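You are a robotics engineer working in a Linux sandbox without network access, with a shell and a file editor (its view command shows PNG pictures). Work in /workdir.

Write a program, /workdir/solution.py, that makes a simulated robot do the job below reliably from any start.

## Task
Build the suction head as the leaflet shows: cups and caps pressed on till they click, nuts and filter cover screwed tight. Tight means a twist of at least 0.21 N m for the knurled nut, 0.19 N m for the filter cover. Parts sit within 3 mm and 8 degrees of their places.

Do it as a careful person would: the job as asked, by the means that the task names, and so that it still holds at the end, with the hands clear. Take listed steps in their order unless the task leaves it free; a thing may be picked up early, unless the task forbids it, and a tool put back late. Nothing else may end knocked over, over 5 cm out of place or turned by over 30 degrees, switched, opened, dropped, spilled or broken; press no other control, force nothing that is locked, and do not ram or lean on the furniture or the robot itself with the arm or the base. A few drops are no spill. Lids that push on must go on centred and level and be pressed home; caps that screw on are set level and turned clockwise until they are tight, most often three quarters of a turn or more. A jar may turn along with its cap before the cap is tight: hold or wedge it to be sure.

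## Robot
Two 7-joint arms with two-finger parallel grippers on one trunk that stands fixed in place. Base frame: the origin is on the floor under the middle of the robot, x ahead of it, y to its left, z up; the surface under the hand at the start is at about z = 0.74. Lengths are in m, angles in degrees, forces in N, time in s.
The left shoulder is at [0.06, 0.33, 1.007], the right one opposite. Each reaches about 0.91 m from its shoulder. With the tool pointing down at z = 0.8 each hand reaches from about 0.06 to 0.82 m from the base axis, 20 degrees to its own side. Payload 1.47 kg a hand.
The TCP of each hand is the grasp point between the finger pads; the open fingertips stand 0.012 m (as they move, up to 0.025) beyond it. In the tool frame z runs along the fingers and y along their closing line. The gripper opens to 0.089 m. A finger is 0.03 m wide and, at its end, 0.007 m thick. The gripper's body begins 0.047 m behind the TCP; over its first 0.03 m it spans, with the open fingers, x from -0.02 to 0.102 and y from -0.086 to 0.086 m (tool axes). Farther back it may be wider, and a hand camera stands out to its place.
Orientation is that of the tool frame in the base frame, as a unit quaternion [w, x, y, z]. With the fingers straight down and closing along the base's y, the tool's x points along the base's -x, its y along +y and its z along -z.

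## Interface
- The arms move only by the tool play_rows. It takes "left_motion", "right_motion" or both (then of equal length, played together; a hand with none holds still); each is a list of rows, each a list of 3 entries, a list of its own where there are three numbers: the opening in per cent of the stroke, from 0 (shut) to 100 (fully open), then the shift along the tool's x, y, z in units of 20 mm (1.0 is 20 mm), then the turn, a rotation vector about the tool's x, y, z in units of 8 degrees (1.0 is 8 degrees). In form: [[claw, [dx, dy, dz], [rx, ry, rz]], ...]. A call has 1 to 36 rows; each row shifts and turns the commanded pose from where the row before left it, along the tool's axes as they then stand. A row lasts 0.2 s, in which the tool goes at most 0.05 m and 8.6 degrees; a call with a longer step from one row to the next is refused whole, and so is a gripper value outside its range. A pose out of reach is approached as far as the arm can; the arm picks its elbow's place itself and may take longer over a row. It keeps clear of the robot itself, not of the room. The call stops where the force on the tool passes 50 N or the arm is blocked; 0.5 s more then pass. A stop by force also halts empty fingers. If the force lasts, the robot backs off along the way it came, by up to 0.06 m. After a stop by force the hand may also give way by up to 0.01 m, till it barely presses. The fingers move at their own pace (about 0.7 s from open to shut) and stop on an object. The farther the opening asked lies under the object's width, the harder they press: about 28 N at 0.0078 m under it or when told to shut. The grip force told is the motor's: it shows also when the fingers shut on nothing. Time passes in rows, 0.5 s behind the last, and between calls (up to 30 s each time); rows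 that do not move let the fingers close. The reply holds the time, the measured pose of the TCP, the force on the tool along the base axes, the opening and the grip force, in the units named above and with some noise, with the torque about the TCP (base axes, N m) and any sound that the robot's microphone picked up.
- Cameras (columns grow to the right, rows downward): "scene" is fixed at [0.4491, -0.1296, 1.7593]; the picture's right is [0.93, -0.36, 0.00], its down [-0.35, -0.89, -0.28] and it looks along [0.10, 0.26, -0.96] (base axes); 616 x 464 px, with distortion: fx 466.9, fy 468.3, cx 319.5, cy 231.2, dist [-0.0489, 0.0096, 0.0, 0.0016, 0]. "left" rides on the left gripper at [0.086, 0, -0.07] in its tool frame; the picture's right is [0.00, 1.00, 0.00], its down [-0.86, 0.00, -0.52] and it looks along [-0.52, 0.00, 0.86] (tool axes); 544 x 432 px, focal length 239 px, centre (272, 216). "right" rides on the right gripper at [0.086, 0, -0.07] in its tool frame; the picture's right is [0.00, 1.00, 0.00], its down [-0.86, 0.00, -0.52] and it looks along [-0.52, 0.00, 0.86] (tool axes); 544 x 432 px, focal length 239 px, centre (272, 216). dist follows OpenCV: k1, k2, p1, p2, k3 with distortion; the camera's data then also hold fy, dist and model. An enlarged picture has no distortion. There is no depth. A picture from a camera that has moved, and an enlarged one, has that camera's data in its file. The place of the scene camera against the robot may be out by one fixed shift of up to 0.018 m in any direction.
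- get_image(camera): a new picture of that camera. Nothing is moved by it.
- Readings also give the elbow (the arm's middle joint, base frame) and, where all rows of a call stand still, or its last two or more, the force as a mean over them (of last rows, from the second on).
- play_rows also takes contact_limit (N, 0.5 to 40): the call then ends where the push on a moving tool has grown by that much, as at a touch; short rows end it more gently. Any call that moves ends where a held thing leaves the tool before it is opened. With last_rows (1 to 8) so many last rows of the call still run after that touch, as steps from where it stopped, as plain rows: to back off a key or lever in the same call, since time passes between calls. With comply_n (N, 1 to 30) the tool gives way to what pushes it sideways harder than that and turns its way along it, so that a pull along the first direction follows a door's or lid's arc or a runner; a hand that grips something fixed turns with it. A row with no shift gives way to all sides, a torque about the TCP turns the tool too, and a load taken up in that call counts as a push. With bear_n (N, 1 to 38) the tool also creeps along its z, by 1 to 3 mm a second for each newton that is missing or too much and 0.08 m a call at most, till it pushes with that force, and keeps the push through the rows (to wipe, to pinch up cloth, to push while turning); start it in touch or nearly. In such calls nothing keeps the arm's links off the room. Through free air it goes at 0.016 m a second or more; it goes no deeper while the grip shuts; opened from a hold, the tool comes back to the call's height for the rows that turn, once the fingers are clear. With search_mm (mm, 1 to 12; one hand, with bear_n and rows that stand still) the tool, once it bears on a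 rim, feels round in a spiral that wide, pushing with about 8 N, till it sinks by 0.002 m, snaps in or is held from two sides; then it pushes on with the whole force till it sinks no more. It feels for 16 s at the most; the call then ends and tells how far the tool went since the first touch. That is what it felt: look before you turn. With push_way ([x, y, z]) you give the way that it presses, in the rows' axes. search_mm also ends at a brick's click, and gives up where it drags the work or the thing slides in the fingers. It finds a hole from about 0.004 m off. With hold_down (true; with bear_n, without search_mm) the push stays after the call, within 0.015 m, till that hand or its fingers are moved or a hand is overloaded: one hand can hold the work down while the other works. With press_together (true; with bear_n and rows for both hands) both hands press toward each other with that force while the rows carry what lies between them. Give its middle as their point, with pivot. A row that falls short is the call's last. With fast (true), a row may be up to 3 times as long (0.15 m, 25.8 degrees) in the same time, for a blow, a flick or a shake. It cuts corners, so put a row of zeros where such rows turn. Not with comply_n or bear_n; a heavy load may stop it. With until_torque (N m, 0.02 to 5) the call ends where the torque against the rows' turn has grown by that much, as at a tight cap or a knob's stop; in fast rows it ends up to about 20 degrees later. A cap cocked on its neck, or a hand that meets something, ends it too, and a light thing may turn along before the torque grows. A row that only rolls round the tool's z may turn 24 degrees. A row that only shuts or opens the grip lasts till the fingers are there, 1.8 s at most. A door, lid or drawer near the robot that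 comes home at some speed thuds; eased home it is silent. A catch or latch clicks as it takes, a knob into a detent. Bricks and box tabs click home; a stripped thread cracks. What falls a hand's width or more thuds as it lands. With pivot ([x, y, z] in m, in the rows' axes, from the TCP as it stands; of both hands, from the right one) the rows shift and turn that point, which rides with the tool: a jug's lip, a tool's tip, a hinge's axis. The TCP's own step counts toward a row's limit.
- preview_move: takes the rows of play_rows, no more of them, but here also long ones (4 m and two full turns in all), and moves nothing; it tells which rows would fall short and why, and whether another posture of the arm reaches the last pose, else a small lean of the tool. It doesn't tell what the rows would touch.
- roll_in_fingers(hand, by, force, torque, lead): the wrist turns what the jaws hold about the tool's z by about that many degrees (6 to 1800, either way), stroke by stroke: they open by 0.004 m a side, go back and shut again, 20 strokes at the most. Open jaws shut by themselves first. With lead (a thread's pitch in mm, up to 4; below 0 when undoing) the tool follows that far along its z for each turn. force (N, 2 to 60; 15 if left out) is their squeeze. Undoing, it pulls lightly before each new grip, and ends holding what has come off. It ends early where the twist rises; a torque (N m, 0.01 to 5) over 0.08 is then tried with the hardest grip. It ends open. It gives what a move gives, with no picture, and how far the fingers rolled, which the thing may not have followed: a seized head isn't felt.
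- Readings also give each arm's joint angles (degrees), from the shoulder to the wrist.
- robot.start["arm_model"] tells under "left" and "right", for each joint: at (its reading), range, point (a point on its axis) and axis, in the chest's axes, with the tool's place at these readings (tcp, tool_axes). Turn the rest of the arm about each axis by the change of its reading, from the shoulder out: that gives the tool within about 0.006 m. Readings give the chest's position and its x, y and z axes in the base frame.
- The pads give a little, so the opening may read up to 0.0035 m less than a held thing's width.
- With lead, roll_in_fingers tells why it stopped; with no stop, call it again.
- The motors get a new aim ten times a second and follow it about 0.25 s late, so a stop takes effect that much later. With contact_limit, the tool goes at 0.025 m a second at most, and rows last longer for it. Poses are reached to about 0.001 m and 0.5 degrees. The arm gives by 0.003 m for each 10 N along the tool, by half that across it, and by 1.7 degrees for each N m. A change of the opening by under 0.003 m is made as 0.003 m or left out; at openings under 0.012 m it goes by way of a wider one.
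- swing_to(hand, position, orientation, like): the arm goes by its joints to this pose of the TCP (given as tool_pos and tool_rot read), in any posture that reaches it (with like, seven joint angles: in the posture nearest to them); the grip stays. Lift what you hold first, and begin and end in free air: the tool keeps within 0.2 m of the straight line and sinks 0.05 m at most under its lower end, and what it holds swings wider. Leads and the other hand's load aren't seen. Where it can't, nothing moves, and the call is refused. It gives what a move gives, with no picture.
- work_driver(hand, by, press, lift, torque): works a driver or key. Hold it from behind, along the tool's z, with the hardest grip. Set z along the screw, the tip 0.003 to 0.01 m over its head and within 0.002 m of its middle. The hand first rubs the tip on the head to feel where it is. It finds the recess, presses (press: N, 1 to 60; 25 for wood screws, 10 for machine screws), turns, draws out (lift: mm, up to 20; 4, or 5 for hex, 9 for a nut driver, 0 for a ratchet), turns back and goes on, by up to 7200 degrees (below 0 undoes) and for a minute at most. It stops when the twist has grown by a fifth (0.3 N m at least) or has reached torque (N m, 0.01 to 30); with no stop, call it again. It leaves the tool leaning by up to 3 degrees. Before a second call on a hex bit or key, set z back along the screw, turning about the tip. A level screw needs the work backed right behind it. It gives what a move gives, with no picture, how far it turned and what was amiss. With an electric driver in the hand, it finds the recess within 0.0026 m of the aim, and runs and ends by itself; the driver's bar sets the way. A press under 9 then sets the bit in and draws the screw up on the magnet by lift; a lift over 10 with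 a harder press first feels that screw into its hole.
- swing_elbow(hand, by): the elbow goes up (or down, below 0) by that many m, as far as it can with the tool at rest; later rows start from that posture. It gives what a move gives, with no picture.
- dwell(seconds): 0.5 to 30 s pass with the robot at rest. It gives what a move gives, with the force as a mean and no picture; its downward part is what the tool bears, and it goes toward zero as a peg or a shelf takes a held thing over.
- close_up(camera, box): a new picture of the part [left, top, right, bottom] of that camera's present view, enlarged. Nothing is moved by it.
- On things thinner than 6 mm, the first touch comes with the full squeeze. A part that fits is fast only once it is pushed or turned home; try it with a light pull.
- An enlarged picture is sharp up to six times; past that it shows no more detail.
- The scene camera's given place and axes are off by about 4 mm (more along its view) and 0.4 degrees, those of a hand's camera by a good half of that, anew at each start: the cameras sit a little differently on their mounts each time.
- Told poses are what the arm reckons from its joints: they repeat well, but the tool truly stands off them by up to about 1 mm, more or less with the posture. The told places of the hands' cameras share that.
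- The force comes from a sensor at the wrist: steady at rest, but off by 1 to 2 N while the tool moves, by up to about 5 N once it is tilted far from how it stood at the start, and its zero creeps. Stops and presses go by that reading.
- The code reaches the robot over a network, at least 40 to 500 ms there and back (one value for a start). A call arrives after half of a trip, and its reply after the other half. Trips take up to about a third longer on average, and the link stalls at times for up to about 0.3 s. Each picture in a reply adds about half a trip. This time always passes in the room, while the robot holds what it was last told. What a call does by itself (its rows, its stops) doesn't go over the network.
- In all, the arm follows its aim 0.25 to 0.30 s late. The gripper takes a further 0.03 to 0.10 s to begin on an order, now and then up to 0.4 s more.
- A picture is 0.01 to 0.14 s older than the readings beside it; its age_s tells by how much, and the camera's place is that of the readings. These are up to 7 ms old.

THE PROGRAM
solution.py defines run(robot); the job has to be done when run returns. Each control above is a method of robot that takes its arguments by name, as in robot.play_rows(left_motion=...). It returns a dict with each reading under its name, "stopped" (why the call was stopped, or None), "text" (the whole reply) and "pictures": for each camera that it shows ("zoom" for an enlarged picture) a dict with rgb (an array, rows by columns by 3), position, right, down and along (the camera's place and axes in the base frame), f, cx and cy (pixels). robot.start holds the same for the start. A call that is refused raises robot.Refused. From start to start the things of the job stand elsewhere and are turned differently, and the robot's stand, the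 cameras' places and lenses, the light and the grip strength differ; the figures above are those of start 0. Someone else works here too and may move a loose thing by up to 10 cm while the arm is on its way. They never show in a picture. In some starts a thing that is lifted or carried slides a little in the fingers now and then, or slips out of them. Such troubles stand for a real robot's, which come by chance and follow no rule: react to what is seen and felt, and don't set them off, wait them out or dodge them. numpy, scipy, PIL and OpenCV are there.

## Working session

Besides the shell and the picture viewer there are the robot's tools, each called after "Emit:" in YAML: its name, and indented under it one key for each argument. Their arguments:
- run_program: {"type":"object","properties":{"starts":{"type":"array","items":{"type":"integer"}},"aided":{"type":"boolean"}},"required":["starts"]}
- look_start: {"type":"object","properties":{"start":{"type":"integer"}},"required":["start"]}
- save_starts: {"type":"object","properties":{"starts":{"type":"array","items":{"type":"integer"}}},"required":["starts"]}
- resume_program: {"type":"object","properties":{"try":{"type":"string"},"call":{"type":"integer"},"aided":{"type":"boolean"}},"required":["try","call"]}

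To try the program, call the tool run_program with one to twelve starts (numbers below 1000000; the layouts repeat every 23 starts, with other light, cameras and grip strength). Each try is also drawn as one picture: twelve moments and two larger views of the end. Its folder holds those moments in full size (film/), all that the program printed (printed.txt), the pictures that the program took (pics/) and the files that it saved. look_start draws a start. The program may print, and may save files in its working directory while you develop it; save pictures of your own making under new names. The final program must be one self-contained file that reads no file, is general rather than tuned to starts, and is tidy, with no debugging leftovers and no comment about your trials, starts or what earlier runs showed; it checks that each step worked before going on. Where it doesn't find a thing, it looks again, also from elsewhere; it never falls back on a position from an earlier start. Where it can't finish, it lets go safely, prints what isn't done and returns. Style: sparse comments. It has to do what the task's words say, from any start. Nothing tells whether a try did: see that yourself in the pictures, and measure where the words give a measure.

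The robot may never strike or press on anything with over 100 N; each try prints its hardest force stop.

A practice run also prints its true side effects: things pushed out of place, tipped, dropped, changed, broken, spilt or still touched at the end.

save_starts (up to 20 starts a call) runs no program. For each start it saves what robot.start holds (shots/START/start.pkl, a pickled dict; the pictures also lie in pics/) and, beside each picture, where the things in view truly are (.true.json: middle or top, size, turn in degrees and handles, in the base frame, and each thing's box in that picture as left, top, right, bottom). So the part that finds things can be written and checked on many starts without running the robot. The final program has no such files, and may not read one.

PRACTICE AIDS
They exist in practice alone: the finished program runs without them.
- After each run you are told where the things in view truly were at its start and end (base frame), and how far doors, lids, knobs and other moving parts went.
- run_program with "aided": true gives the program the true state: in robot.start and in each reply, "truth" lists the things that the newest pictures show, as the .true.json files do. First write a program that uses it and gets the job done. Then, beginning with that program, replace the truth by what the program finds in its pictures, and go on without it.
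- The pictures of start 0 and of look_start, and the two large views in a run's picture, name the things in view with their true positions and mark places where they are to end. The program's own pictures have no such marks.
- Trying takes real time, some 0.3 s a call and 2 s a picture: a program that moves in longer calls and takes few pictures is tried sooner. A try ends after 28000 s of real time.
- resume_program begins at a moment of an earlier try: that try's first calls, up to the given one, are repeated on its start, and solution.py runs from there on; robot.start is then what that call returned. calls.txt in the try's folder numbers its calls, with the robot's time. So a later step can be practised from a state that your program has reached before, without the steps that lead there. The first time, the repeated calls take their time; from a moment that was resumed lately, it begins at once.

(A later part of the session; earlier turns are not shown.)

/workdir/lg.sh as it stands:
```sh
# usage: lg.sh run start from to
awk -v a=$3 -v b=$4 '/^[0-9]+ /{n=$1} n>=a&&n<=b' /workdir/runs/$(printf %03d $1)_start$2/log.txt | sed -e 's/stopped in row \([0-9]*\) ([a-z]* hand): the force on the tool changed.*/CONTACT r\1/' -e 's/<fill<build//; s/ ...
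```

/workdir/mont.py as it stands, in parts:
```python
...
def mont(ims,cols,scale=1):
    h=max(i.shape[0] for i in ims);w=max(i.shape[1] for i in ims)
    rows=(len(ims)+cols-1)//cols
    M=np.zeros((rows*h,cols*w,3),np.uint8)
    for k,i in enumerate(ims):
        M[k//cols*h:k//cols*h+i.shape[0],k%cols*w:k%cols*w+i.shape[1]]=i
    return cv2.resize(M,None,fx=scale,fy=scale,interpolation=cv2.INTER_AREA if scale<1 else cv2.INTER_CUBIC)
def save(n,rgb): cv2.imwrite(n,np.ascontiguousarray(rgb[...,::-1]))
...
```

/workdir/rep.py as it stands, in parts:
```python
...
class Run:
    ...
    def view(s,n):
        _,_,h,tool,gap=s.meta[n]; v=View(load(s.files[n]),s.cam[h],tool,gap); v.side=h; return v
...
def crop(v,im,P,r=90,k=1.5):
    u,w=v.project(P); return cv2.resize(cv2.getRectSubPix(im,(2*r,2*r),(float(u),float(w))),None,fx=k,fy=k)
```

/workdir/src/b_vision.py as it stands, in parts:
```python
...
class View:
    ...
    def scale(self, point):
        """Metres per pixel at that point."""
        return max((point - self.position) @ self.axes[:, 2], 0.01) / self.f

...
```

Emit:
run_program:
  starts: [2,5,8,14,18,21]
  aided: true

```text
start 2: the program ran to its end; ended at 4657 s after 2495 calls; force stops 0; side effects: none; picture: runs/021_start2/film.png
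truly, at the start (base frame, m): spacer ring middle [0.566, 0.332, 0.746], turned 135.0 degrees; spacer ring middle [0.764, 0.331, 0.746], turned -178.0 degrees; spacer ring middle [0.634, 0.462, 0.746], turned -58.0 degrees; spacer ring middle [0.728, 0.128, 0.746], turned -33.0 degrees; stop bar middle [0.458, 0.241, 0.748], turned -27.0 degrees; air filter middle [0.437, -0.147, 0.757], turned 67.0 degrees; suction cup middle [0.645, -0.283, 0.757], turned 127.0 degrees; suction cup middle [0.567, -0.127, 0.757], turned -53.0 degrees; suction cup middle [0.665, -0.099, 0.757], turned 121.0 degrees; suction cup middle [0.444, -0.045, 0.757], turned 166.0 degrees; blanking cap middle [0.74, -0.071, 0.748], turned 100.0 degrees; knurled nut middle [0.486, 0.039, 0.748], turned -97.0 degrees; blanking cap middle [0.742, -0.176, 0.748], turned -7.0 degrees; knurled nut middle [0.536, 0.387, 0.748], turned -103.0 degrees; filter cover middle [0.637, -0.17, 0.766], turned 103.0 degrees
truly, at the end (base frame, m): spacer ring middle [0.63, 0.184, 0.789], turned 143.0 degrees; spacer ring middle [0.57, 0.185, 0.789], turned -177.0 degrees; spacer ring middle [0.824, 0.179, 0.746], turned 75.0 degrees; spacer ring middle [0.602, 0.019, 0.784], turned -156.0 degrees; stop bar middle [0.601, 0.245, 0.786], turned -90.0 degrees; air filter middle [0.6, -0.016, 0.804], turned 68.0 degrees; suction cup middle [0.63, 0.065, 0.812], turned 57.0 degrees; suction cup middle [0.57, 0.185, 0.812], turned -2.0 degrees; suction cup middle [0.57, 0.065, 0.812], turned 86.0 degrees; suction cup middle [0.32, 0.114, 0.754], turned -40.0 degrees; blanking cap middle [0.63, 0.125, 0.797], turned -50.0 degrees; knurled nut middle [0.566, 0.245, 0.802], turned -98.0 degrees; blanking cap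 middle [0.57, 0.125, 0.797], turned -64.0 degrees; knurled nut middle [0.634, 0.245, 0.802], turned -131.0 degrees; filter cover middle [0.6, -0.015, 0.805], turned 111.0 degrees
not where it was; looking again.
[1221] The suction cup is not where it was; looking again.
[1279] The suction cup is not where it was; looking again.
[1291] The suction cup is not where it was; looking again.
[1329] The suction cup is not where it was; looking again.
[1390] The suction cup is not where it was; looking again.
[1428] The suction cup is not where it was; looking again.
[1466] The suction cup is not where it was; looking again.
[1597] Setback: no suction cup was found where it can be taken.
[1604] The suction cup is not where it was; looking again.
[1616] The suction cup is not where it was; looking again.
[1622] The suction cup is not where it was; looking again.
[1634] The suction cup is not where it was; looking again.
[1646] The suction cup is not where it was; looking again.
[1682] The suction cup is not where it was; looking again.
[1720] The suction cup is not where it was; looking again.
[1758] The suction cup is not where it was; looking again.
[1798] The suction cup is not where it was; looking again.
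[1838] The suction cup is not where it was; looking again.
[1873] Setback: the suction cup cannot be made out from close by.
[1883] Setback: no suction cup was found where it can be taken.
[1890] The suction cup is not where it was; looking again.
[1896] The suction cup is not where it was; looking again.
[1902] The suction cup is not where it was; looking again.
[1960] The suction cup is not where it was; looking again.
[1972] The suction cup is not where it was; looking again.
[2010] The suction cup is not where it was; looking again.
[2068] The suction cup is not where it was; looking again.
[2106] The suction cup is not where it was; looking again.
[2146] The suction cup is not where it was; looking again.
[2153] The suction cup is not where it was; looking again.
[2191] Setback: the suction cup cannot be made out from close by.
[2198] The suction cup is not where it was; looking again.
[2236] The suction cup is not where it was; looking again.
[2274] The suction cup is not where it was; looking again.
[2355] Setback: no suction cup was found where it can be taken.
[2362] The suction cup is not where it was; looking again.
[2374] The suction cup is not where it was; looking again.
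[2387] DROP suction cup at [0.439  0.0045 0.8754]
[2389] Setback: the suction cup slipped out of the fingers.
[2443] DROP air filter at [ 0.5721 -0.0452  0.8426]
[2449] Setback: the air filter slipped out of the fingers.
[2495] The suction head is built.

start 5: the program ran to its end; ended at 816 s after 341 calls; force stops 0; side effects: none; picture: runs/021_start5/film.png
truly, at the start (base frame, m): spacer ring middle [0.445, 0.02, 0.746], turned 61.0 degrees; spacer ring middle [0.622, 0.286, 0.746], turned -37.0 degrees; spacer ring middle [0.703, 0.091, 0.746], turned 33.0 degrees; spacer ring middle [0.732, 0.282, 0.746], turned 55.0 degrees; stop bar middle [0.718, -0.061, 0.748], turned 101.0 degrees; air filter middle [0.672, -0.207, 0.757], turned 81.0 degrees; suction cup middle [0.563, -0.249, 0.757], turned -15.0 degrees; suction cup middle [0.723, -0.261, 0.757], turned 27.0 degrees; suction cup middle [0.478, -0.108, 0.757], turned -4.0 degrees; suction cup middle [0.694, -0.375, 0.757], turned 4.0 degrees; blanking cap middle [0.69, -0.14, 0.748], turned 46.0 degrees; knurled nut middle [0.495, 0.096, 0.748], turned -63.0 degrees; blanking cap middle [0.709, 0.033, 0.748], turned -10.0 degrees; knurled nut middle [0.564, 0.189, 0.748], turned 34.0 degrees; filter cover middle [0.79, 0.02, 0.766], turned 74.0 degrees
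truly, at the end (base frame, m): spacer ring middle [0.445, 0.02, 0.746], turned 61.0 degrees; spacer ring middle [0.622, 0.286, 0.746], turned -37.0 degrees; spacer ring middle [0.703, 0.091, 0.746], turned 33.0 degrees; spacer ring middle [0.732, 0.282, 0.746], turned 55.0 degrees; stop bar middle [0.601, 0.145, 0.786], turned 90.0 degrees; air filter middle [0.672, -0.207, 0.757], turned 81.0 degrees; suction cup middle [0.563, -0.249, 0.757], turned -15.0 degrees; suction cup middle [0.723, -0.261, 0.757], turned 27.0 degrees; suction cup middle [0.478, -0.108, 0.757], turned -4.0 degrees; suction cup middle [0.694, -0.375, 0.757], turned 4.0 degrees; blanking cap middle [0.69, -0.14, 0.748], turned 46.0 degrees; knurled nut middle [0.634, 0.145, 0.802], turned -87.0 degrees; blanking cap middle [0.709, 0.033, 0.748], turned -10.0 degrees; knurled nut middle [0.566, 0.144, 0.802], turned -142.0 degrees; filter cover middle [0.79, 0.02, 0.766], turned 74.0 degrees
[86] DROP knurled nut at [0.6292 0.1489 0.8459]
[92] Setback: the knurled nut slipped out of the fingers.
[135] Setback: the knurled nut has slid in the fingers.
[136] DROP knurled nut at [0.5285 0.2339 0.8217]
[138] Setback: the knurled nut slipped out of the fingers.
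[150] The knurled nut is not where it was; looking again.
[176] The knurled nut is not where it was; looking again.
[219] Setback: the knurled nut has slid in the fingers.
[238] The knurled nut has not found its seat; feeling for it.
[340] Stopping: the knurled nut is on its seat but not fast.
[341] Not done: knurled nut, blanking cap, blanking cap, spacer ring, spacer ring, spacer ring, spacer ring, suction cup, suction cup, suction cup, suction cup, air filter, filter cover.

start 8: the program ran to its end; ended at 1416 s after 910 calls; force stops 0; side effects: none; picture: runs/021_start8/film.png
truly, at the start (base frame, m): spacer ring middle [0.675, 0.315, 0.746], turned 77.0 degrees; spacer ring middle [0.692, 0.383, 0.746], turned -54.0 degrees; spacer ring middle [0.591, 0.453, 0.746], turned -142.0 degrees; spacer ring middle [0.785, 0.345, 0.746], turned 103.0 degrees; stop bar middle [0.461, 0.376, 0.748], turned 53.0 degrees; air filter middle [0.721, -0.116, 0.757], turned -97.0 degrees; suction cup middle [0.741, 0.029, 0.757], turned -62.0 degrees; suction cup middle [0.739, -0.233, 0.757], turned 115.0 degrees; suction cup middle [0.471, 0.038, 0.757], turned -9.0 degrees; suction cup middle [0.465, -0.319, 0.757], turned 74.0 degrees; blanking cap middle [0.569, 0.289, 0.748], turned -128.0 degrees; knurled nut middle [0.741, 0.19, 0.748], turned -7.0 degrees; blanking cap middle [0.467, -0.219, 0.748], turned 38.0 degrees; knurled nut middle [0.365, 0.129, 0.748], turned 110.0 degrees; filter cover middle [0.568, -0.21, 0.766], turned -36.0 degrees
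truly, at the end (base frame, m): spacer ring middle [0.623, 0.113, 0.784], turned 97.0 degrees; spacer ring middle [0.63, 0.015, 0.789], turned -172.0 degrees; spacer ring middle [0.57, 0.135, 0.789], turned 103.0 degrees; stop bar middle [0.6, 0.195, 0.786], turned -90.0 degrees; air filter middle [0.601, -0.065, 0.804], turned -97.0 degrees; suction cup middle [0.63, 0.135, 0.812], turned -52.0 degrees; suction cup middle [0.63, 0.015, 0.812], turned 108.0 degrees; suction cup middle [0.57, 0.135, 0.812], turned -19.0 degrees; suction cup middle [0.57, 0.015, 0.812], turned 44.0 degrees; blanking cap middle [0.57, 0.075, 0.797], turned 125.0 degrees; knurled nut middle [0.665, 0.185, 0.753], turned 22.0 degrees; blanking cap middle [0.63, 0.075, 0.797], turned -72.0 degrees; knurled nut middle [0.634, 0.195, 0.802], turned 85.0 degrees; filter cover middle [0.6, -0.065, 0.805], turned -31.0 degrees
[63] DROP stop bar at [0.5585 0.2776 0.8303]
[69] Setback: the stop bar slipped out of the fingers.
[116] DROP knurled nut at [0.664  0.1908 0.8419]
[122] Setback: the knurled nut slipped out of the fingers.
[163] Setback: no knurled nut was found where it can be taken.
[173] Setback: no knurled nut was found where it can be taken.
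[183] Setback: no knurled nut was found where it can be taken.
[193] Setback: no knurled nut was found where it can be taken.
[203] Setback: no knurled nut was found where it can be taken.
[213] Setback: no knurled nut was found where it can be taken.
[223] Setback: no knurled nut was found where it can be taken.
[233] Setback: no knurled nut was found where it can be taken.
[233] FAILED the knurled nut could not be fitted
[259] DROP blanking cap at [0.5897 0.0393 0.8425]
[265] Setback: the blanking cap slipped out of the fingers.
[338] DROP blanking cap at [0.5801 0.2009 0.8544]
[344] Setback: the blanking cap slipped out of the fingers.
[351] The blanking cap is not where it was; looking again.
[366] Setback: no blanking cap was found where it can be taken.
[376] Setback: no blanking cap was found where it can be taken.
[386] Setback: no blanking cap was found where it can be taken.
[393] The blanking cap is not where it was; looking again.
[495] Setback: no blanking cap was found where it can be taken.
[502] The blanking cap is not where it was; looking again.
[559] DROP spacer ring at [0.6635 0.2461 0.8454]
[565] Setback: the spacer ring slipped out of the fingers.
[631] Setback: no spacer ring was found where it can be taken.
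[645] DROP spacer ring at [0.624  0.1122 0.8471]
[651] Setback: the spacer ring slipped out of the fingers.
[661] Setback: no spacer ring was found where it can be taken.
[671] Setback: no spacer ring was found where it can be taken.
[681] Setback: no spacer ring was found where it can be taken.
[691] Setback: no spacer ring was found where it can be taken.
[701] Setback: no spacer ring was found where it can be taken.
[711] Setback: no spacer ring was found where it can be taken.
[711] FAILED the spacer ring could not be fitted
[748] DROP suction cup at [0.5097 0.0682 0.8309]
[754] Setback: the suction cup slipped out of the fingers.
[800] The suction cup has not found its seat; feeling for it.
[828] DROP suction cup at [ 0.5679 -0.128   0.8484]
[834] Setback: the suction cup slipped out of the fingers.
[910] The suction head is built.

start 14: the program ran to its end; ended at 4185 s after 2131 calls; force stops 0; side effects: none; picture: runs/021_start14/film.png
truly, at the start (base frame, m): spacer ring middle [0.391, 0.266, 0.746], turned -94.0 degrees; spacer ring middle [0.764, -0.092, 0.746], turned -80.0 degrees; spacer ring middle [0.783, -0.045, 0.746], turned -84.0 degrees; spacer ring middle [0.798, 0.127, 0.746], turned -46.0 degrees; stop bar middle [0.715, -0.195, 0.748], turned -167.0 degrees; air filter middle [0.433, -0.346, 0.757], turned 81.0 degrees; suction cup middle [0.556, -0.182, 0.758], turned -164.0 degrees; suction cup middle [0.622, -0.24, 0.757], turned -112.0 degrees; suction cup middle [0.507, 0.071, 0.757], turned 36.0 degrees; suction cup middle [0.765, -0.353, 0.757], turned 141.0 degrees; blanking cap middle [0.393, 0.071, 0.748], turned -50.0 degrees; knurled nut middle [0.424, -0.05, 0.748], turned 95.0 degrees; blanking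 cap middle [0.335, -0.11, 0.748], turned 51.0 degrees; knurled nut middle [0.661, 0.201, 0.748], turned -103.0 degrees; filter cover middle [0.566, -0.316, 0.766], turned -12.0 degrees
truly, at the end (base frame, m): spacer ring middle [0.57, -0.036, 0.789], turned -87.0 degrees; spacer ring middle [0.63, -0.035, 0.789], turned -144.0 degrees; spacer ring middle [0.57, 0.085, 0.789], turned -160.0 degrees; spacer ring middle [0.63, 0.085, 0.789], turned -94.0 degrees; stop bar middle [0.51, 0.338, 0.748], turned -134.0 degrees; air filter middle [0.6, -0.115, 0.804], turned -155.0 degrees; suction cup middle [0.57, -0.035, 0.812], turned -95.0 degrees; suction cup middle [0.63, -0.035, 0.812], turned -108.0 degrees; suction cup middle [0.63, 0.085, 0.812], turned 50.0 degrees; suction cup middle [0.57, 0.085, 0.812], turned -175.0 degrees; blanking cap middle [0.63, 0.025, 0.797], turned 114.0 degrees; knurled nut middle [0.634, 0.145, 0.803], turned -4.0 degrees; blanking cap middle [0.57, 0.025, 0.797], turned -103.0 degrees; knurled nut middle [0.634, 0.145, 0.786], turned 80.0 degrees; filter cover middle [0.6, -0.115, 0.805], turned -4.0 degrees
 the fingers met something on their way down to the stop bar.
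[293] The stop bar is not where it was; looking again.
[344] Setback: the fingers met something on their way down to the stop bar.
[390] Setback: the fingers met something on their way down to the stop bar.
[434] Setback: the fingers met something on their way down to the stop bar.
[484] Setback: the fingers met something on their way down to the stop bar.
[484] FAILED the stop bar could not be fitted
[494] DROP knurled nut at [0.6468 0.1674 0.8318]
[500] Setback: the knurled nut slipped out of the fingers.
[521] The knurled nut has not found its seat; feeling for it.
[675] Setback: the knurled nut is not on its seat.
[815] Setback: no knurled nut was found where it can be taken.
[921] Setback: no knurled nut was found where it can be taken.
[1027] Setback: no knurled nut was found where it can be taken.
[1133] Setback: no knurled nut was found where it can be taken.
[1239] Setback: no knurled nut was found where it can be taken.
[1345] Setback: no knurled nut was found where it can be taken.
[1451] Setback: no knurled nut was found where it can be taken.
[1557] Setback: no knurled nut was found where it can be taken.
[1557] FAILED the knurled nut could not be fitted
[1609] DROP blanking cap at [ 0.273  -0.0646  0.8076]
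[1611] Setback: the blanking cap slipped out of the fingers.
[1624] Setback: the blanking cap slipped out of the fingers.
[1682] Setback: the spacer ring slipped out of the fingers.
[1695] DROP spacer ring at [0.6883 0.0881 0.8274]
[1701] Setback: the spacer ring slipped out of the fingers.
[1769] Setback: the spacer ring slipped out of the fingers.
[1783] DROP spacer ring at [0.4732 0.1858 0.8301]
[1789] Setback: the spacer ring slipped out of the fingers.
[1807] The spacer ring has not found its seat; feeling for it.
[1829] The suction cup has not found its seat; feeling for it.
[1853] DROP suction cup at [ 0.6126 -0.0214  0.8515]
[1859] Setback: the suction cup slipped out of the fingers.
[1894] The suction cup has not found its seat; feeling for it.
[1920] DROP suction cup at [ 0.3556 -0.0379  0.7968]
[1922] Setback: the suction cup slipped out of the fingers.
[1976] The suction cup has not found its seat; feeling for it.
[2000] DROP suction cup at [ 0.4863 -0.0668  0.8174]
[2002] Setback: the suction cup slipped out of the fingers.
[2058] DROP air filter at [ 0.5972 -0.1293  0.8489]
[2064] Setback: the air filter slipped out of the fingers.
[2131] The suction head is built.

start 18: the program ran to its end; ended at 1267 s after 725 calls; force stops 0; side effects: none; picture: runs/021_start18/film.png
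truly, at the start (base frame, m): spacer ring middle [0.801, 0.063, 0.746], turned 71.0 degrees; spacer ring middle [0.769, 0.357, 0.746], turned 61.0 degrees; spacer ring middle [0.447, 0.03, 0.746], turned 153.0 degrees; spacer ring middle [0.698, 0.134, 0.746], turned -170.0 degrees; stop bar middle [0.497, 0.337, 0.748], turned -40.0 degrees; air filter middle [0.537, -0.214, 0.757], turned 180.0 degrees; suction cup middle [0.629, -0.297, 0.757], turned 121.0 degrees; suction cup middle [0.687, -0.304, 0.757], turned 100.0 degrees; suction cup middle [0.374, -0.356, 0.757], turned -91.0 degrees; suction cup middle [0.51, -0.153, 0.757], turned 111.0 degrees; blanking cap middle [0.735, 0.048, 0.748], turned 171.0 degrees; knurled nut middle [0.708, 0.31, 0.748], turned -121.0 degrees; blanking cap middle [0.51, 0.243, 0.748], turned 169.0 degrees; knurled nut middle [0.743, 0.138, 0.748], turned 80.0 degrees; filter cover middle [0.656, -0.199, 0.766], turned 86.0 degrees
truly, at the end (base frame, m): spacer ring middle [0.801, 0.063, 0.746], turned 71.0 degrees; spacer ring middle [0.769, 0.357, 0.746], turned 61.0 degrees; spacer ring middle [0.447, 0.03, 0.746], turned 153.0 degrees; spacer ring middle [0.698, 0.134, 0.746], turned -170.0 degrees; stop bar middle [0.601, 0.195, 0.786], turned -90.0 degrees; air filter middle [0.537, -0.214, 0.757], turned 180.0 degrees; suction cup middle [0.629, -0.297, 0.757], turned 121.0 degrees; suction cup middle [0.687, -0.304, 0.757], turned 100.0 degrees; suction cup middle [0.374, -0.356, 0.757], turned -91.0 degrees; suction cup middle [0.51, -0.153, 0.757], turned 111.0 degrees; blanking cap middle [0.735, 0.048, 0.748], turned 171.0 degrees; knurled nut middle [0.566, 0.195, 0.802], turned 105.0 degrees; blanking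 cap middle [0.51, 0.243, 0.748], turned 169.0 degrees; knurled nut middle [0.634, 0.195, 0.802], turned 75.0 degrees; filter cover middle [0.656, -0.199, 0.766], turned 86.0 degrees
[65] Setback: the stop bar has slid in the fingers.
[66] DROP stop bar at [0.5881 0.3046 0.8167]
[68] Setback: the stop bar slipped out of the fingers.
[101] Setback: the fingers did not close on the knurled nut.
[114] DROP knurled nut at [0.647  0.2104 0.8422]
[120] Setback: the knurled nut slipped out of the fingers.
[175] The knurled nut is not where it was; looking again.
[181] The knurled nut is not where it was; looking again.
[187] The knurled nut is not where it was; looking again.
[255] Setback: no knurled nut was found where it can be taken.
[262] The knurled nut is not where it was; looking again.
[268] The knurled nut is not where it was; looking again.
[274] The knurled nut is not where it was; looking again.
[342] Setback: no knurled nut was found where it can be taken.
[349] The knurled nut is not where it was; looking again.
[355] The knurled nut is not where it was; looking again.
[361] The knurled nut is not where it was; looking again.
[429] Setback: no knurled nut was found where it can be taken.
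[436] The knurled nut is not where it was; looking again.
[442] The knurled nut is not where it was; looking again.
[488] DROP knurled nut at [0.5723 0.2277 0.8397]
[494] Setback: the knurled nut slipped out of the fingers.
[510] The knurled nut has not found its seat; feeling for it.
[724] Stopping: the knurled nut is on its seat but not fast.
[725] Not done: knurled nut, blanking cap, blanking cap, spacer ring, spacer ring, spacer ring, spacer ring, suction cup, suction cup, suction cup, suction cup, air filter, filter cover.

start 21: the program ran to its end; ended at 552 s after 247 calls; force stops 0; side effects: none; picture: runs/021_start21/film.png
truly, at the start (base frame, m): spacer ring middle [0.704, 0.202, 0.746], turned 13.0 degrees; spacer ring middle [0.412, 0.389, 0.746], turned 7.0 degrees; spacer ring middle [0.519, 0.087, 0.746], turned -26.0 degrees; spacer ring middle [0.715, 0.094, 0.746], turned -74.0 degrees; stop bar middle [0.797, 0.069, 0.748], turned -170.0 degrees; air filter middle [0.531, -0.148, 0.757], turned -4.0 degrees; suction cup middle [0.589, -0.303, 0.757], turned -165.0 degrees; suction cup middle [0.407, 0.073, 0.757], turned -123.0 degrees; suction cup middle [0.477, 0.027, 0.757], turned 151.0 degrees; suction cup middle [0.672, -0.209, 0.757], turned 25.0 degrees; blanking cap middle [0.354, -0.154, 0.748], turned 0.0 degrees; knurled nut middle [0.753, 0.498, 0.748], turned -142.0 degrees; blanking cap middle [0.701, 0.248, 0.748], turned 5.0 degrees; knurled nut middle [0.396, 0.151, 0.748], turned 75.0 degrees; filter cover middle [0.682, -0.102, 0.766], turned 27.0 degrees
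truly, at the end (base frame, m): spacer ring middle [0.704, 0.202, 0.746], turned 13.0 degrees; spacer ring middle [0.412, 0.389, 0.746], turned 7.0 degrees; spacer ring middle [0.519, 0.087, 0.746], turned -26.0 degrees; spacer ring middle [0.715, 0.094, 0.746], turned -74.0 degrees; stop bar middle [0.601, 0.245, 0.786], turned 90.0 degrees; air filter middle [0.531, -0.148, 0.757], turned -4.0 degrees; suction cup middle [0.589, -0.303, 0.757], turned -165.0 degrees; suction cup middle [0.407, 0.073, 0.757], turned -123.0 degrees; suction cup middle [0.477, 0.027, 0.757], turned 151.0 degrees; suction cup middle [0.672, -0.209, 0.757], turned 25.0 degrees; blanking cap middle [0.354, -0.154, 0.748], turned 0.0 degrees; knurled nut middle [0.753, 0.498, 0.748], turned -142.0 degrees; blanking cap middle [0.701, 0.248, 0.748], turned 5.0 degrees; knurled nut middle [0.634, 0.244, 0.802], turned -129.0 degrees; filter cover middle [0.682, -0.102, 0.766], turned 27.0 degrees
[60] DROP stop bar at [0.668  0.3368 0.8153]
[62] Setback: the stop bar slipped out of the fingers.
[90] The knurled nut is not where it was; looking again.
[102] DROP knurled nut at [0.5833 0.1966 0.8379]
[108] Setback: the knurled nut slipped out of the fingers.
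[144] The knurled nut has not found its seat; feeling for it.
[246] Stopping: the knurled nut is on its seat but not fast.
[247] Not done: knurled nut, knurled nut, blanking cap, blanking cap, spacer ring, spacer ring, spacer ring, spacer ring, suction cup, suction cup, suction cup, suction cup, air filter, filter cover.
```

```bash
cd /workdir; sh lg.sh 21 21 100 165 210 | grep -v "look<.*F \[" | grep -v "grip<take\|go<take\|move<go" | cut -c1-200
```

```text
101 t129 l move<lift<take [0.4399 0.1262 0.8288] F [0.3, 0.2, 0.0] Tz 0.0 g 0.0281 27.8 
102 t131 l swing<swing_over<travel<insert [0.5832 0.1967 0.8582] F [-0.1, 0.0, -0.3] Tz 0.0 g 0.0281 28.1 [14, 20, 1, 110, 0, 50, 19] 
## DROP knurled nut at [0.5833 0.1966 0.8379]
103 t132 l grip<swing_over<travel [0.5833 0.1967 0.8578] F [0.2, -0.1, 0.1] Tz 0.0 g 0.04 0.1 
 TRUTH pic [('nut', [0.753, 0.498, 0.748], -142.0, 0), ('nut', [0.606, 0.218, 0.786], -164.0, 180)]
104 t133 l grip<swing_over<travel [0.5829 0.1959 0.8577] F [0.3, -0.2, 0.1] Tz 0.01 g 0.0 22.7 
 TRUTH pic [('nut', [0.753, 0.498, 0.748], -142.0, 0), ('nut', [0.606, 0.218, 0.786], -164.0, 180)]
105 t134 l grip<regain<fit [0.583 0.1961 0.8589] F [0.1, 0.3, 0.0] Tz 0.01 g 0.038 0.1 
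 TRUTH pic [('nut', [0.753, 0.498, 0.748], -142.0, 0), ('nut', [0.606, 0.218, 0.786], -164.0, 180)]
106 t135 l swing<swing_over<travel<regain [0.6346 0.2467 0.8828] F [0.1, 0.2, 0.1] Tz -0.01 g 0.038 0.1 [8, 26, 0, 97, 0, 57, 8] 
 TRUTH pic [('nut', [0.753, 0.498, 0.748], -142.0, 0), ('nut', [0.606, 0.218, 0.786], -164.0, 180)]
 TRUTH pic [('nut', [0.753, 0.498, 0.748], -142.0, 0), ('nut', [0.606, 0.218, 0.786], -164.0, 180)]
108 l look<is_on<regain<fit pic 27
 TRUTH pic [('nut', [0.753, 0.498, 0.748], -142.0, 0), ('nut', [0.606, 0.218, 0.786], -164.0, 180)]
 share knurled nut 0.00
## Setback: the knurled nut slipped out of the fingers.
109 t137 l grip<recover [0.6345 0.2464 0.883 ] F [0.0, -0.1, -0.1] Tz 0.0 g 0.0887 0.2 
 TRUTH pic [('nut', [0.753, 0.498, 0.748], -142.0, 0), ('nut', [0.606, 0.218, 0.786], -164.0, 180)]
110 t138 l move<lift<recover [0.6346 0.2463 0.9197] F [0.3, -0.3, -0.6] Tz 0.01 g 0.0887 0.0 
 TRUTH pic [('nut', [0.753, 0.498, 0.748], -142.0, 0), ('nut', [0.606, 0.218, 0.786], -164.0, 180)]
 TRUTH pic [('nut', [0.753, 0.498, 0.748], -142.0, 0), ('nut', [0.606, 0.218, 0.786], -164.0, 180)]
112 l look<recover pic 28
 TRUTH pic [('nut', [0.753, 0.498, 0.748], -142.0, 0), ('nut', [0.606, 0.218, 0.786], -164.0, 180)]
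 seen in 28 ring [0.7145 0.0955 0.746 ] up1.0 d0.2; cap [0.7011 0.2495 0.7485] up0.0 d0.5; ring [0.7044 0.2034 0.746 ] up1.0 d0.6; cup [0.4767 0.0275 0.757 ] up1.0 d0.5; nut [0.6081 0.2205 0.7865] up1
 plan ('left', 'nut [0.6081 0.2205 0.7865] up1.0 d2.5', array([0.6081, 0.2122, 0.8092]), 'toolz', array([-0. , -0.17, -0.98]), 'cost 11.3') False 1.8s
113 t144 l swing<swing_over<travel<approach [0.6086 0.2123 0.8687] F [0.5, 0.2, 0.2] Tz 0.0 g 0.0887 0.0 [9, 22, 0, 105, 13, 52, -89] 
 TRUTH pic [('nut', [0.753, 0.498, 0.748], -142.0, 0), ('nut', [0.606, 0.218, 0.786], -164.0, 180)]
 TRUTH pic [('nut', [0.753, 0.498, 0.748], -142.0, 0), ('nut', [0.606, 0.218, 0.786], -164.0, 180)]
115 l look<approach pic 29
 TRUTH pic [('nut', [0.753, 0.498, 0.748], -142.0, 0), ('nut', [0.606, 0.218, 0.786], -164.0, 180)]
 seen in 29 ring [0.7045 0.2034 0.746 ] up1.0 d0.3; nut [0.6067 0.2178 0.7865] up1.0 d0.8; cap [0.7019 0.2495 0.7485] up0.0 d0.9 missing []
 plan ('left', 'nut [0.6067 0.2178 0.7865] up1.0 d0.8', array([0.6093, 0.2082, 0.807 ]), 'toolz', array([ 0., 0., -1.]), 'cost 11.1') False 1.9s
116 t149 l swing<swing_over<travel<approach [0.6094 0.2086 0.867 ] F [0.0, 0.3, 0.1] Tz 0.01 g 0.0887 0.1 [12, 24, 0, 103, 0, 53, -62] 
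 TRUTH pic [('nut', [0.753, 0.498, 0.748], -142.0, 0), ('nut', [0.606, 0.218, 0.786], -164.0, 180)]
 TRUTH pic [('nut', [0.753, 0.498, 0.748], -142.0, 0), ('nut', [0.606, 0.218, 0.786], -164.0, 180)]
118 l look<approach pic 30
 TRUTH pic [('nut', [0.753, 0.498, 0.748], -142.0, 0), ('nut', [0.606, 0.218, 0.786], -164.0, 180)]
 seen in 30 ring [0.7043 0.2037 0.746 ] up1.0 d0.2; cap [0.7015 0.2503 0.7485] up0.0 d0.6; nut [0.6072 0.2173 0.7865] up1.0 d0.9 missing []
 plan ('left', 'nut [0.6072 0.2173 0.7865] up1.0 d0.9', array([0.6098, 0.2077, 0.807 ]), 'toolz', array([ 0., 0., -1.]), 'cost 10.3') False 1.8s
 TRUTH pic [('nut', [0.753, 0.498, 0.748], -142.0, 0), ('nut', [0.606, 0.218, 0.786], -164.0, 180)]
 TRUTH pic [('nut', [0.753, 0.498, 0.748], -142.0, 0), ('nut', [0.606, 0.218, 0.786], -164.0, 180)]
121 t156 l move<feel<take [0.6095 0.2076 0.8062] F [0.3, 0.2, 0.2] Tz 0.01 g 0.0365 0.1 
 TRUTH pic [('nut', [0.753, 0.498, 0.748], -142.0, 0), ('nut', [0.606, 0.218, 0.786], -164.0, 180)]
 TRUTH pic [('nut', [0.753, 0.498, 0.748], -142.0, 0), ('nut', [0.606, 0.218, 0.787], -164.0, 180)]
123 t158 l move<lift<take [0.6093 0.208 0.8663] F [0.1, 0.3, -0.3] Tz 0.01 g 0.0281 27.4 
 TRUTH pic [('nut', [0.753, 0.498, 0.748], -142.0, 0), ('nut', [0.606, 0.218, 0.846], -164.0, 180)]
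124 t160 l swing<swing_over<travel<put_down [0.5524 0.3904 0.8295] F [0.3, 0.0, 0.0] Tz 0.01 g 0.0281 27.4 [-7, 16, 0, 121, 0, 43, -82] 
 TRUTH pic [('nut', [0.753, 0.498, 0.748], -142.0, 0), ('nut', [0.549, 0.401, 0.809], -164.0, 180)]
 TRUTH pic [('nut', [0.753, 0.498, 0.748], -142.0, 0), ('nut', [0.55, 0.402, 0.772], -164.0, 180)]
126 t164 l move<feel<put_down [0.5529 0.3906 0.7691] F [0.1, 0.2, 0.4] Tz 0.0 g 0.0281 27.5 ['CONTACT r15
 TRUTH pic [('nut', [0.753, 0.498, 0.748], -142.0, 0), ('nut', [0.55, 0.401, 0.749], -164.0, 180)]
127 t166 l move<feel<put_down [0.5529 0.3906 0.7691] F [-0.1, 0.4, 0.3] Tz 0.01 g 0.0281 27.7 ['CONTACT r3
 TRUTH pic [('nut', [0.753, 0.498, 0.748], -142.0, 0), ('nut', [0.55, 0.401, 0.749], -164.0, 180)]
128 t166 l grip<let_go<put_down [0.553 0.3906 0.7691] F [0.0, 0.1, -0.2] Tz 0.01 g 0.04 0.1 
129 t168 l move<lift<let_go [0.5523 0.3907 0.8289] F [0.1, 0.2, -0.3] Tz 0.0 g 0.04 0.2 
 plan ('left', 'nut [0.5503 0.4002 0.7485] up1.0 d10.0', array([0.5503, 0.4002, 0.769 ]), 'toolz', array([ 0., 0., -1.]), 'cost -0.5') True 0.1s
130 t169 l grip<approach [0.5526 0.3907 0.8289] F [0.1, 0.1, -0.2] Tz 0.0 g 0.0884 0.1 
133 l look<approach pic 31
 seen in 31 nut [0.5504 0.3998 0.7485] up1.0 d0.3 missing []
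 plan ('left', 'nut [0.5504 0.3998 0.7485] up1.0 d0.3', array([0.5504, 0.3998, 0.769 ]), 'toolz', array([ 0., 0., -1.]), 'cost -0.5') True 0.1s
136 t175 l move<feel<take [0.5502 0.3999 0.7684] F [0.0, 0.3, 0.0] Tz 0.01 g 0.0397 0.1 
 TRUTH pic [('nut', [0.753, 0.498, 0.748], -142.0, 0), ('nut', [0.55, 0.401, 0.749], -164.0, 180)]
138 t177 l move<lift<take [0.5493 0.3998 0.8286] F [-0.1, -0.3, -0.2] Tz 0.01 g 0.0281 28.0 
 TRUTH pic [('nut', [0.753, 0.498, 0.748], -142.0, 0), ('nut', [0.549, 0.401, 0.809], -164.0, 180)]
139 t180 l swing<swing_over<travel<insert [0.6344 0.246 0.8675] F [0.3, 0.3, -0.1] Tz 0.01 g 0.0281 27.8 [8, 27, 0, 98, 0, 55, 8] 
 TRUTH pic [('nut', [0.753, 0.498, 0.748], -142.0, 0), ('nut', [0.632, 0.244, 0.848], -89.0, 180)]
 TRUTH pic [('nut', [0.753, 0.498, 0.748], -142.0, 0), ('nut', [0.631, 0.245, 0.847], -90.0, 180)]
141 l look<has_slid<insert<fit pic 32
 TRUTH pic [('nut', [0.753, 0.498, 0.748], -142.0, 0), ('nut', [0.631, 0.245, 0.847], -90.0, 180)]
 slide knurled nut 2.4
 TRUTH pic [('nut', [0.753, 0.498, 0.748], -142.0, 0), ('nut', [0.631, 0.245, 0.822], -90.0, 180)]
143 t184 l move<feel<insert [0.634 0.2461 0.8365] F [0.3, 0.1, 0.4] Tz 0.0 g 0.0281 27.8 ['CONTACT r4
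 TRUTH pic [('nut', [0.753, 0.498, 0.748], -142.0, 0), ('nut', [0.631, 0.245, 0.817], -90.0, 180)]
144 t185 l move<feel<insert [0.6341 0.2461 0.8365] F [0.0, 0.3, 0.2] Tz 0.01 g 0.0281 27.6 ['CONTACT r3
 TRUTH pic [('nut', [0.753, 0.498, 0.748], -142.0, 0), ('nut', [0.631, 0.245, 0.816], -90.0, 180)]
## The knurled nut has not found its seat; feeling for it.
145 t194 l bear<insert<fit [0.6374 0.2465 0.822 ] F [0.0, 0.2, 1.1] Tz 0.01 g 0.0281 27.7 ['the left tool went since the first touch: [0.0015, 0.0003, -0.0003]', 'stopped in row 6 (left hand): it sank
 TRUTH pic [('nut', [0.753, 0.498, 0.748], -142.0, 0), ('nut', [0.634, 0.245, 0.803], -90.0, 180)]
146 t256 l roll<screw [0.634 0.2464 0.8218] F [0.2, 0.3, 0.0] Tz 0.01 g 0.042 0.1 [-22, 36, 36, 99, -25, 54, -167] ['fingers rolled: 1090.0', 'strokes: 7']
 TRUTH pic [('nut', [0.753, 0.498, 0.748], -142.0, 0), ('nut', [0.634, 0.245, 0.802], -100.0, 180)]
147 t315 l roll<screw [0.6339 0.2466 0.8222] F [0.2, 0.2, 0.3] Tz 0.01 g 0.042 0.1 [-22, 36, 36, 99, -25, 53, -167] ['fingers rolled: 900.0', 'strokes: 6']
 TRUTH pic [('nut', [0.753, 0.498, 0.748], -142.0, 0), ('nut', [0.634, 0.245, 0.802], 82.0, 180)]
148 t342 l roll<screw [0.6339 0.2468 0.823 ] F [0.3, 0.2, 0.2] Tz 0.0 g 0.042 0.0 [-13, 33, 25, 99, -17, 52, -112] ['fingers rolled: 300.0', 'strokes: 3']
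 TRUTH pic [('nut', [0.753, 0.498, 0.748], -142.0, 0), ('nut', [0.634, 0.245, 0.802], 143.0, 180)]
149 t343 l move<twist<screw [0.6339 0.2468 0.8229] F [0.2, 0.4, 0.0] Tz 0.0 g 0.042 0.1 
 TRUTH pic [('nut', [0.753, 0.498, 0.748], -142.0, 0), ('nut', [0.634, 0.245, 0.802], 143.0, 180)]
150 t344 l grip<twist<screw [0.6339 0.2468 0.8229] F [0.0, 0.4, -0.1] Tz 0.0 g 0.0281 28.3 
 TRUTH pic [('nut', [0.753, 0.498, 0.748], -142.0, 0), ('nut', [0.634, 0.245, 0.803], 143.0, 180)]
151 t345 l move<twist<screw [0.634 0.2469 0.8229] F [0.0, 0.1, -0.1] Tz 0.01 g 0.0281 28.1 
 TRUTH pic [('nut', [0.753, 0.498, 0.748], -142.0, 0), ('nut', [0.634, 0.245, 0.803], 141.0, 180)]
152 t346 l move<twist<screw [0.634 0.2468 0.8229] F [0.3, 0.3, -0.1] Tz 0.01 g 0.0281 27.1 
 TRUTH pic [('nut', [0.753, 0.498, 0.748], -142.0, 0), ('nut', [0.634, 0.245, 0.803], 137.0, 180)]
153 t346 l move<twist<screw [0.634 0.2468 0.8229] F [0.1, 0.7, 0.0] Tz 0.02 g 0.0281 27.9 
 TRUTH pic [('nut', [0.753, 0.498, 0.748], -142.0, 0), ('nut', [0.634, 0.245, 0.803], 135.0, 180)]
154 t347 l move<twist<screw [0.6339 0.2469 0.823 ] F [0.4, 0.4, 0.4] Tz 0.01 g 0.0281 28.4 
 TRUTH pic [('nut', [0.753, 0.498, 0.748], -142.0, 0), ('nut', [0.634, 0.245, 0.803], 131.0, 180)]
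155 t348 l move<twist<screw [0.6339 0.2469 0.823 ] F [0.5, 0.2, 0.0] Tz 0.01 g 0.0281 28.3 
 TRUTH pic [('nut', [0.753, 0.498, 0.748], -142.0, 0), ('nut', [0.634, 0.245, 0.803], 129.0, 180)]
156 t349 l move<twist<screw [0.6339 0.2468 0.823 ] F [0.4, 0.5, 0.0] Tz 0.01 g 0.0281 27.7 
 TRUTH pic [('nut', [0.753, 0.498, 0.748], -142.0, 0), ('nut', [0.634, 0.245, 0.803], 126.0, 179)]
157 t350 l move<twist<screw [0.634 0.247 0.823] F [0.1, 0.3, -0.3] Tz 0.01 g 0.0281 28.0 
 TRUTH pic [('nut', [0.753, 0.498, 0.748], -142.0, 0), ('nut', [0.634, 0.245, 0.803], 122.0, 179)]
158 t350 l move<twist<screw [0.6341 0.2469 0.823 ] F [0.1, 0.6, 0.0] Tz 0.02 g 0.0281 27.6 
 TRUTH pic [('nut', [0.753, 0.498, 0.748], -142.0, 0), ('nut', [0.634, 0.245, 0.803], 119.0, 179)]
159 t351 l move<twist<screw [0.6341 0.2466 0.8231] F [-0.1, 0.5, -0.2] Tz 0.01 g 0.0281 27.7 
 TRUTH pic [('nut', [0.753, 0.498, 0.748], -142.0, 0), ('nut', [0.634, 0.245, 0.803], 116.0, 179)]
160 t352 l move<twist<screw [0.6342 0.2469 0.823 ] F [0.0, 0.9, -0.2] Tz 0.01 g 0.0281 27.9 
 TRUTH pic [('nut', [0.753, 0.498, 0.748], -142.0, 0), ('nut', [0.634, 0.245, 0.803], 113.0, 179)]
161 t353 l move<twist<screw [0.6342 0.247 0.823 ] F [0.0, 0.5, 0.1] Tz 0.01 g 0.0281 28.0 
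 TRUTH pic [('nut', [0.753, 0.498, 0.748], -142.0, 0), ('nut', [0.634, 0.245, 0.803], 110.0, 179)]
162 t354 l move<twist<screw [0.6343 0.2468 0.8231] F [0.3, 0.5, 0.2] Tz 0.01 g 0.0281 27.8 
 TRUTH pic [('nut', [0.753, 0.498, 0.748], -142.0, 0), ('nut', [0.634, 0.245, 0.803], 108.0, 179)]
 turned 2290 torque 0.020
163 t355 l grip<screw<fit [0.6344 0.2468 0.8231] F [0.0, 0.0, 0.1] Tz 0.01 g 0.042 0.1 
 TRUTH pic [('nut', [0.753, 0.498, 0.748], -142.0, 0), ('nut', [0.634, 0.245, 0.802], 108.0, 180)]
164 t381 l roll<screw [0.6349 0.2472 0.8234] F [0.0, 0.5, -0.1] Tz 0.02 g 0.0415 0.1 [-9, 33, 21, 99, -14, 52, -90] ['fingers rolled: 300.0', 'strokes: 3']
 TRUTH pic [('nut', [0.753, 0.498, 0.748], -142.0, 0), ('nut', [0.634, 0.245, 0.802], 168.0, 180)]
165 t382 l move<twist<screw [0.6349 0.2472 0.8233] F [-0.1, 0.5, -0.2] Tz 0.02 g 0.0415 0.1 
 TRUTH pic [('nut', [0.753, 0.498, 0.748], -142.0, 0), ('nut', [0.634, 0.245, 0.802], 168.0, 180)]
```

```bash
cd /workdir && cat > lg2.sh <<'E'
# usage: lg2.sh run start from to [width]: log without repeated truth lines and dull calls
sh /workdir/lg.sh $1 $2 $3 $4 ${5:-200} | grep -v "look<.*F \[" | awk '/TRUTH/{if($0==t)next; t=$0} {print}' | grep -v "move<go\|move<twist\|move<lift"
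E
for s in 5 18 21; do grep -a "TRUTH" runs/021_start$s/log.txt | grep nut | awk '!/, 0\), .*, 0\)\]/' | uniq | cut -c1-160 | awk 'NR%12==1' | head -8; echo; done; grep -n "seen in" runs/021_start5/log.txt | grep nut | sed -e 's/ring [^;]*;//g; s/cup [^;]*;//g; s/cap [^;]*;//g' | cut -c1-170
```

```text
  TRUTH pic [('nut', [0.495, 0.096, 0.748], -63.0, 0), ('nut', [0.5, 0.404, 0.755], -171.0, 146)]
  TRUTH pic [('nut', [0.634, 0.145, 0.802], -82.0, 0), ('nut', [0.49, 0.421, 0.748], -172.0, 180)]
  TRUTH pic [('nut', [0.634, 0.145, 0.802], -87.0, 0), ('nut', [0.502, 0.274, 0.831], -10.0, 90)]
  TRUTH pic [('nut', [0.634, 0.145, 0.802], -87.0, 0), ('nut', [0.498, 0.275, 0.749], -90.0, 180)]
  TRUTH pic [('nut', [0.634, 0.145, 0.802], -87.0, 0), ('nut', [0.566, 0.144, 0.802], 127.0, 180)]
  TRUTH pic [('nut', [0.634, 0.145, 0.802], -87.0, 0), ('nut', [0.566, 0.145, 0.802], 157.0, 180)]
  TRUTH pic [('nut', [0.634, 0.145, 0.802], -87.0, 0), ('nut', [0.566, 0.145, 0.803], 121.0, 180)]
  TRUTH pic [('nut', [0.634, 0.145, 0.802], -87.0, 0), ('nut', [0.566, 0.144, 0.803], 154.0, 180)]

  TRUTH pic [('nut', [0.765, 0.286, 0.754], -4.0, 90), ('nut', [0.811, 0.118, 0.748], 99.0, 0)]
  TRUTH pic [('nut', [0.812, 0.283, 0.754], 176.0, 90), ('nut', [0.634, 0.195, 0.848], 99.0, 0)]
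  TRUTH pic [('nut', [0.614, 0.324, 0.807], 168.0, 180), ('nut', [0.634, 0.195, 0.802], 75.0, 0)]
  TRUTH pic [('nut', [0.566, 0.195, 0.802], 117.0, 180), ('nut', [0.634, 0.195, 0.802], 75.0, 0)]
  TRUTH pic [('nut', [0.566, 0.195, 0.803], 147.0, 179), ('nut', [0.634, 0.195, 0.802], 75.0, 0)]
  TRUTH pic [('nut', [0.566, 0.195, 0.803], 111.0, 179), ('nut', [0.634, 0.195, 0.802], 75.0, 0)]

  TRUTH pic [('nut', [0.753, 0.498, 0.748], -142.0, 0), ('nut', [0.606, 0.218, 0.786], -164.0, 180)]
  TRUTH pic [('nut', [0.753, 0.498, 0.748], -142.0, 0), ('nut', [0.634, 0.245, 0.803], -90.0, 180)]
  TRUTH pic [('nut', [0.753, 0.498, 0.748], -142.0, 0), ('nut', [0.634, 0.245, 0.803], 119.0, 179)]
  TRUTH pic [('nut', [0.753, 0.498, 0.748], -142.0, 0), ('nut', [0.634, 0.244, 0.803], 153.0, 180)]
  TRUTH pic [('nut', [0.753, 0.498, 0.748], -142.0, 0), ('nut', [0.634, 0.245, 0.803], -173.0, 180)]
  TRUTH pic [('nut', [0.753, 0.498, 0.748], -142.0, 0), ('nut', [0.634, 0.244, 0.802], -142.0, 180)]
  TRUTH pic [('nut', [0.753, 0.498, 0.748], -142.0, 0), ('nut', [0.634, 0.244, 0.803], -178.0, 180)]
  TRUTH pic [('nut', [0.753, 0.498, 0.748], -142.0, 0), ('nut', [0.634, 0.244, 0.803], -146.0, 180)]

55:  seen in 3  nut [0.495  0.0962 0.7485] up1.0 d0.7;  nut [0.5639 0.1886 0.7485] up1.0 d0.9; cup [ 0.4786 -0.11    0.757 ] up1.0 d0.9 missing ['stop bar', 'blanking cap
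56:  seen in 4 cover [0.7892 0.0205 0.7665] up1.0 d0.6;    nut [0.564  0.1883 0.7485] up1.0 d0.9;   nut [0.495  0.0962 0.7485] up1.0 d0.7; bar [ 0.7163 -0.0626  0.748 ] u
57:  seen in 5    nut [0.495  0.0966 0.7485] up1.0 d0.9; filter [ 0.6738 -0.2066  0.757 ] up1.0 d1.8;  cup [ 0.6959 -0.3762  0.757 ] up1.0 d3.1 missing ['suction cup']
58:  seen in 6 cover [0.7898 0.0188 0.7665] up1.0 d0.7;  filter [ 0.6721 -0.207   0.757 ] up1.0 d0.7;      bar [ 0.7173 -0.0604  0.748 ] up1.0 d1.6; nut [0.564  0.1883 0.
91:  seen in 23 nut [0.5646 0.1883 0.7485] up1.0 d0.5; nut [0.4948 0.0961 0.7485] up1.0 d1.0 missing []
123:  seen in 25     nut [0.4936 0.0957 0.7485] up1.0 d0.8;  nut [0.4944 0.4152 0.7485] up1.0 d1.5; ring [0.4453 0.0205 0.746 ] up1.0 d0.9 missing []
131:  seen in 26 nut [0.4949 0.096  0.7485] up1.0 d0.2; ring [0.4447 0.0202 0.746 ] up1.0 d1.0 missing []
190:  seen in 29 nut [0.4878 0.4188 0.7485] up1.0 d0.3 missing []
217:  seen in 31   nut [0.5188 0.2522 0.754 ] up0.0 d1.4;  ring [0.4447 0.0202 0.746 ] up1.0 d1.0 missing []
225:  seen in 32 nut [0.5211 0.2466 0.754 ] up0.0 d0.6 missing []
237:  seen in 33  missing ['knurled nut']
245:  seen in 34     nut [0.5197 0.2517 0.754 ] up0.0 d1.4;    cover [0.7958 0.0156 0.7665] up1.0 d2.6;   filter [ 0.6721 -0.207   0.757 ] up1.0 d0.7 missing []
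253:  seen in 35 nut [0.5192 0.2527 0.754 ] up0.0 d0.4 missing []
286:  seen in 36 nut [0.5016 0.2688 0.754 ] up0.0 d0.2 missing []
298:  seen in 37  missing ['knurled nut']
306:  seen in 38    nut [0.5028 0.2737 0.754 ] up0.0 d1.4;    cover [0.7975 0.0147 0.7665] up1.0 d2.4;   filter [ 0.6721 -0.207   0.757 ] up1.0 d0.7 missing []
316:  seen in 39 nut [0.5016 0.269  0.754 ] up0.0 d0.2 missing []
324:  seen in 40 nut [0.5024 0.2741 0.754 ] up0.0 d0.4; ring [0.4442 0.0142 0.746 ] up1.0 d0.5 missing []
332:  seen in 41 nut [0.5017 0.2687 0.754 ] up0.0 d0.2 missing []
340:  seen in 42 nut [0.5015 0.2681 0.754 ] up0.0 d0.4; ring [0.4443 0.0136 0.746 ] up1.0 d0.5 missing []
373:  seen in 43 nut [0.5031 0.2758 0.7485] up1.0 d0.3 missing []
411:  seen in 45 nut [0.5004 0.2744 0.7485] up1.0 d0.3 missing []
```

```bash
cd /workdir && cat > t_nut.py <<'E'
from rep import *
ims=[]
for run,st,n,P in [(21,21,29,(.606,.218,.786)),(21,21,30,(.606,.218,.786)),(21,21,31,(.55,.401,.749)),(21,5,29,(.49,.421,.748)),(21,5,43,(.5,.275,.749)),(21,5,45,(.498,.275,.749)),
   (21,5,23,(.564,.189,.748)),(21,5,26,(.495,.096,.748)),(21,5,32,(.52,.25,.754)),(21,5,33,(.52,.25,.754)),(21,5,35,(.52,.25,.754)),(21,5,36,(.502,.27,.754)),(21,5,37,(.502,.27,.754)),(21,5,40,(.502,.27,.754)),(20,139,25,(.8184,.1251,.7485))]:
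    R=Run(run,st); v=R.view(n); P=np.array(P); r=int(0.03/v.scale(P))
    ims.append(cv2.resize(crop(v,v.picture['rgb'],P,r,1),(300,300)))
save('view/nut.png',mont(ims,5))
E
python t_nut.py
```

```text
(no output)
```

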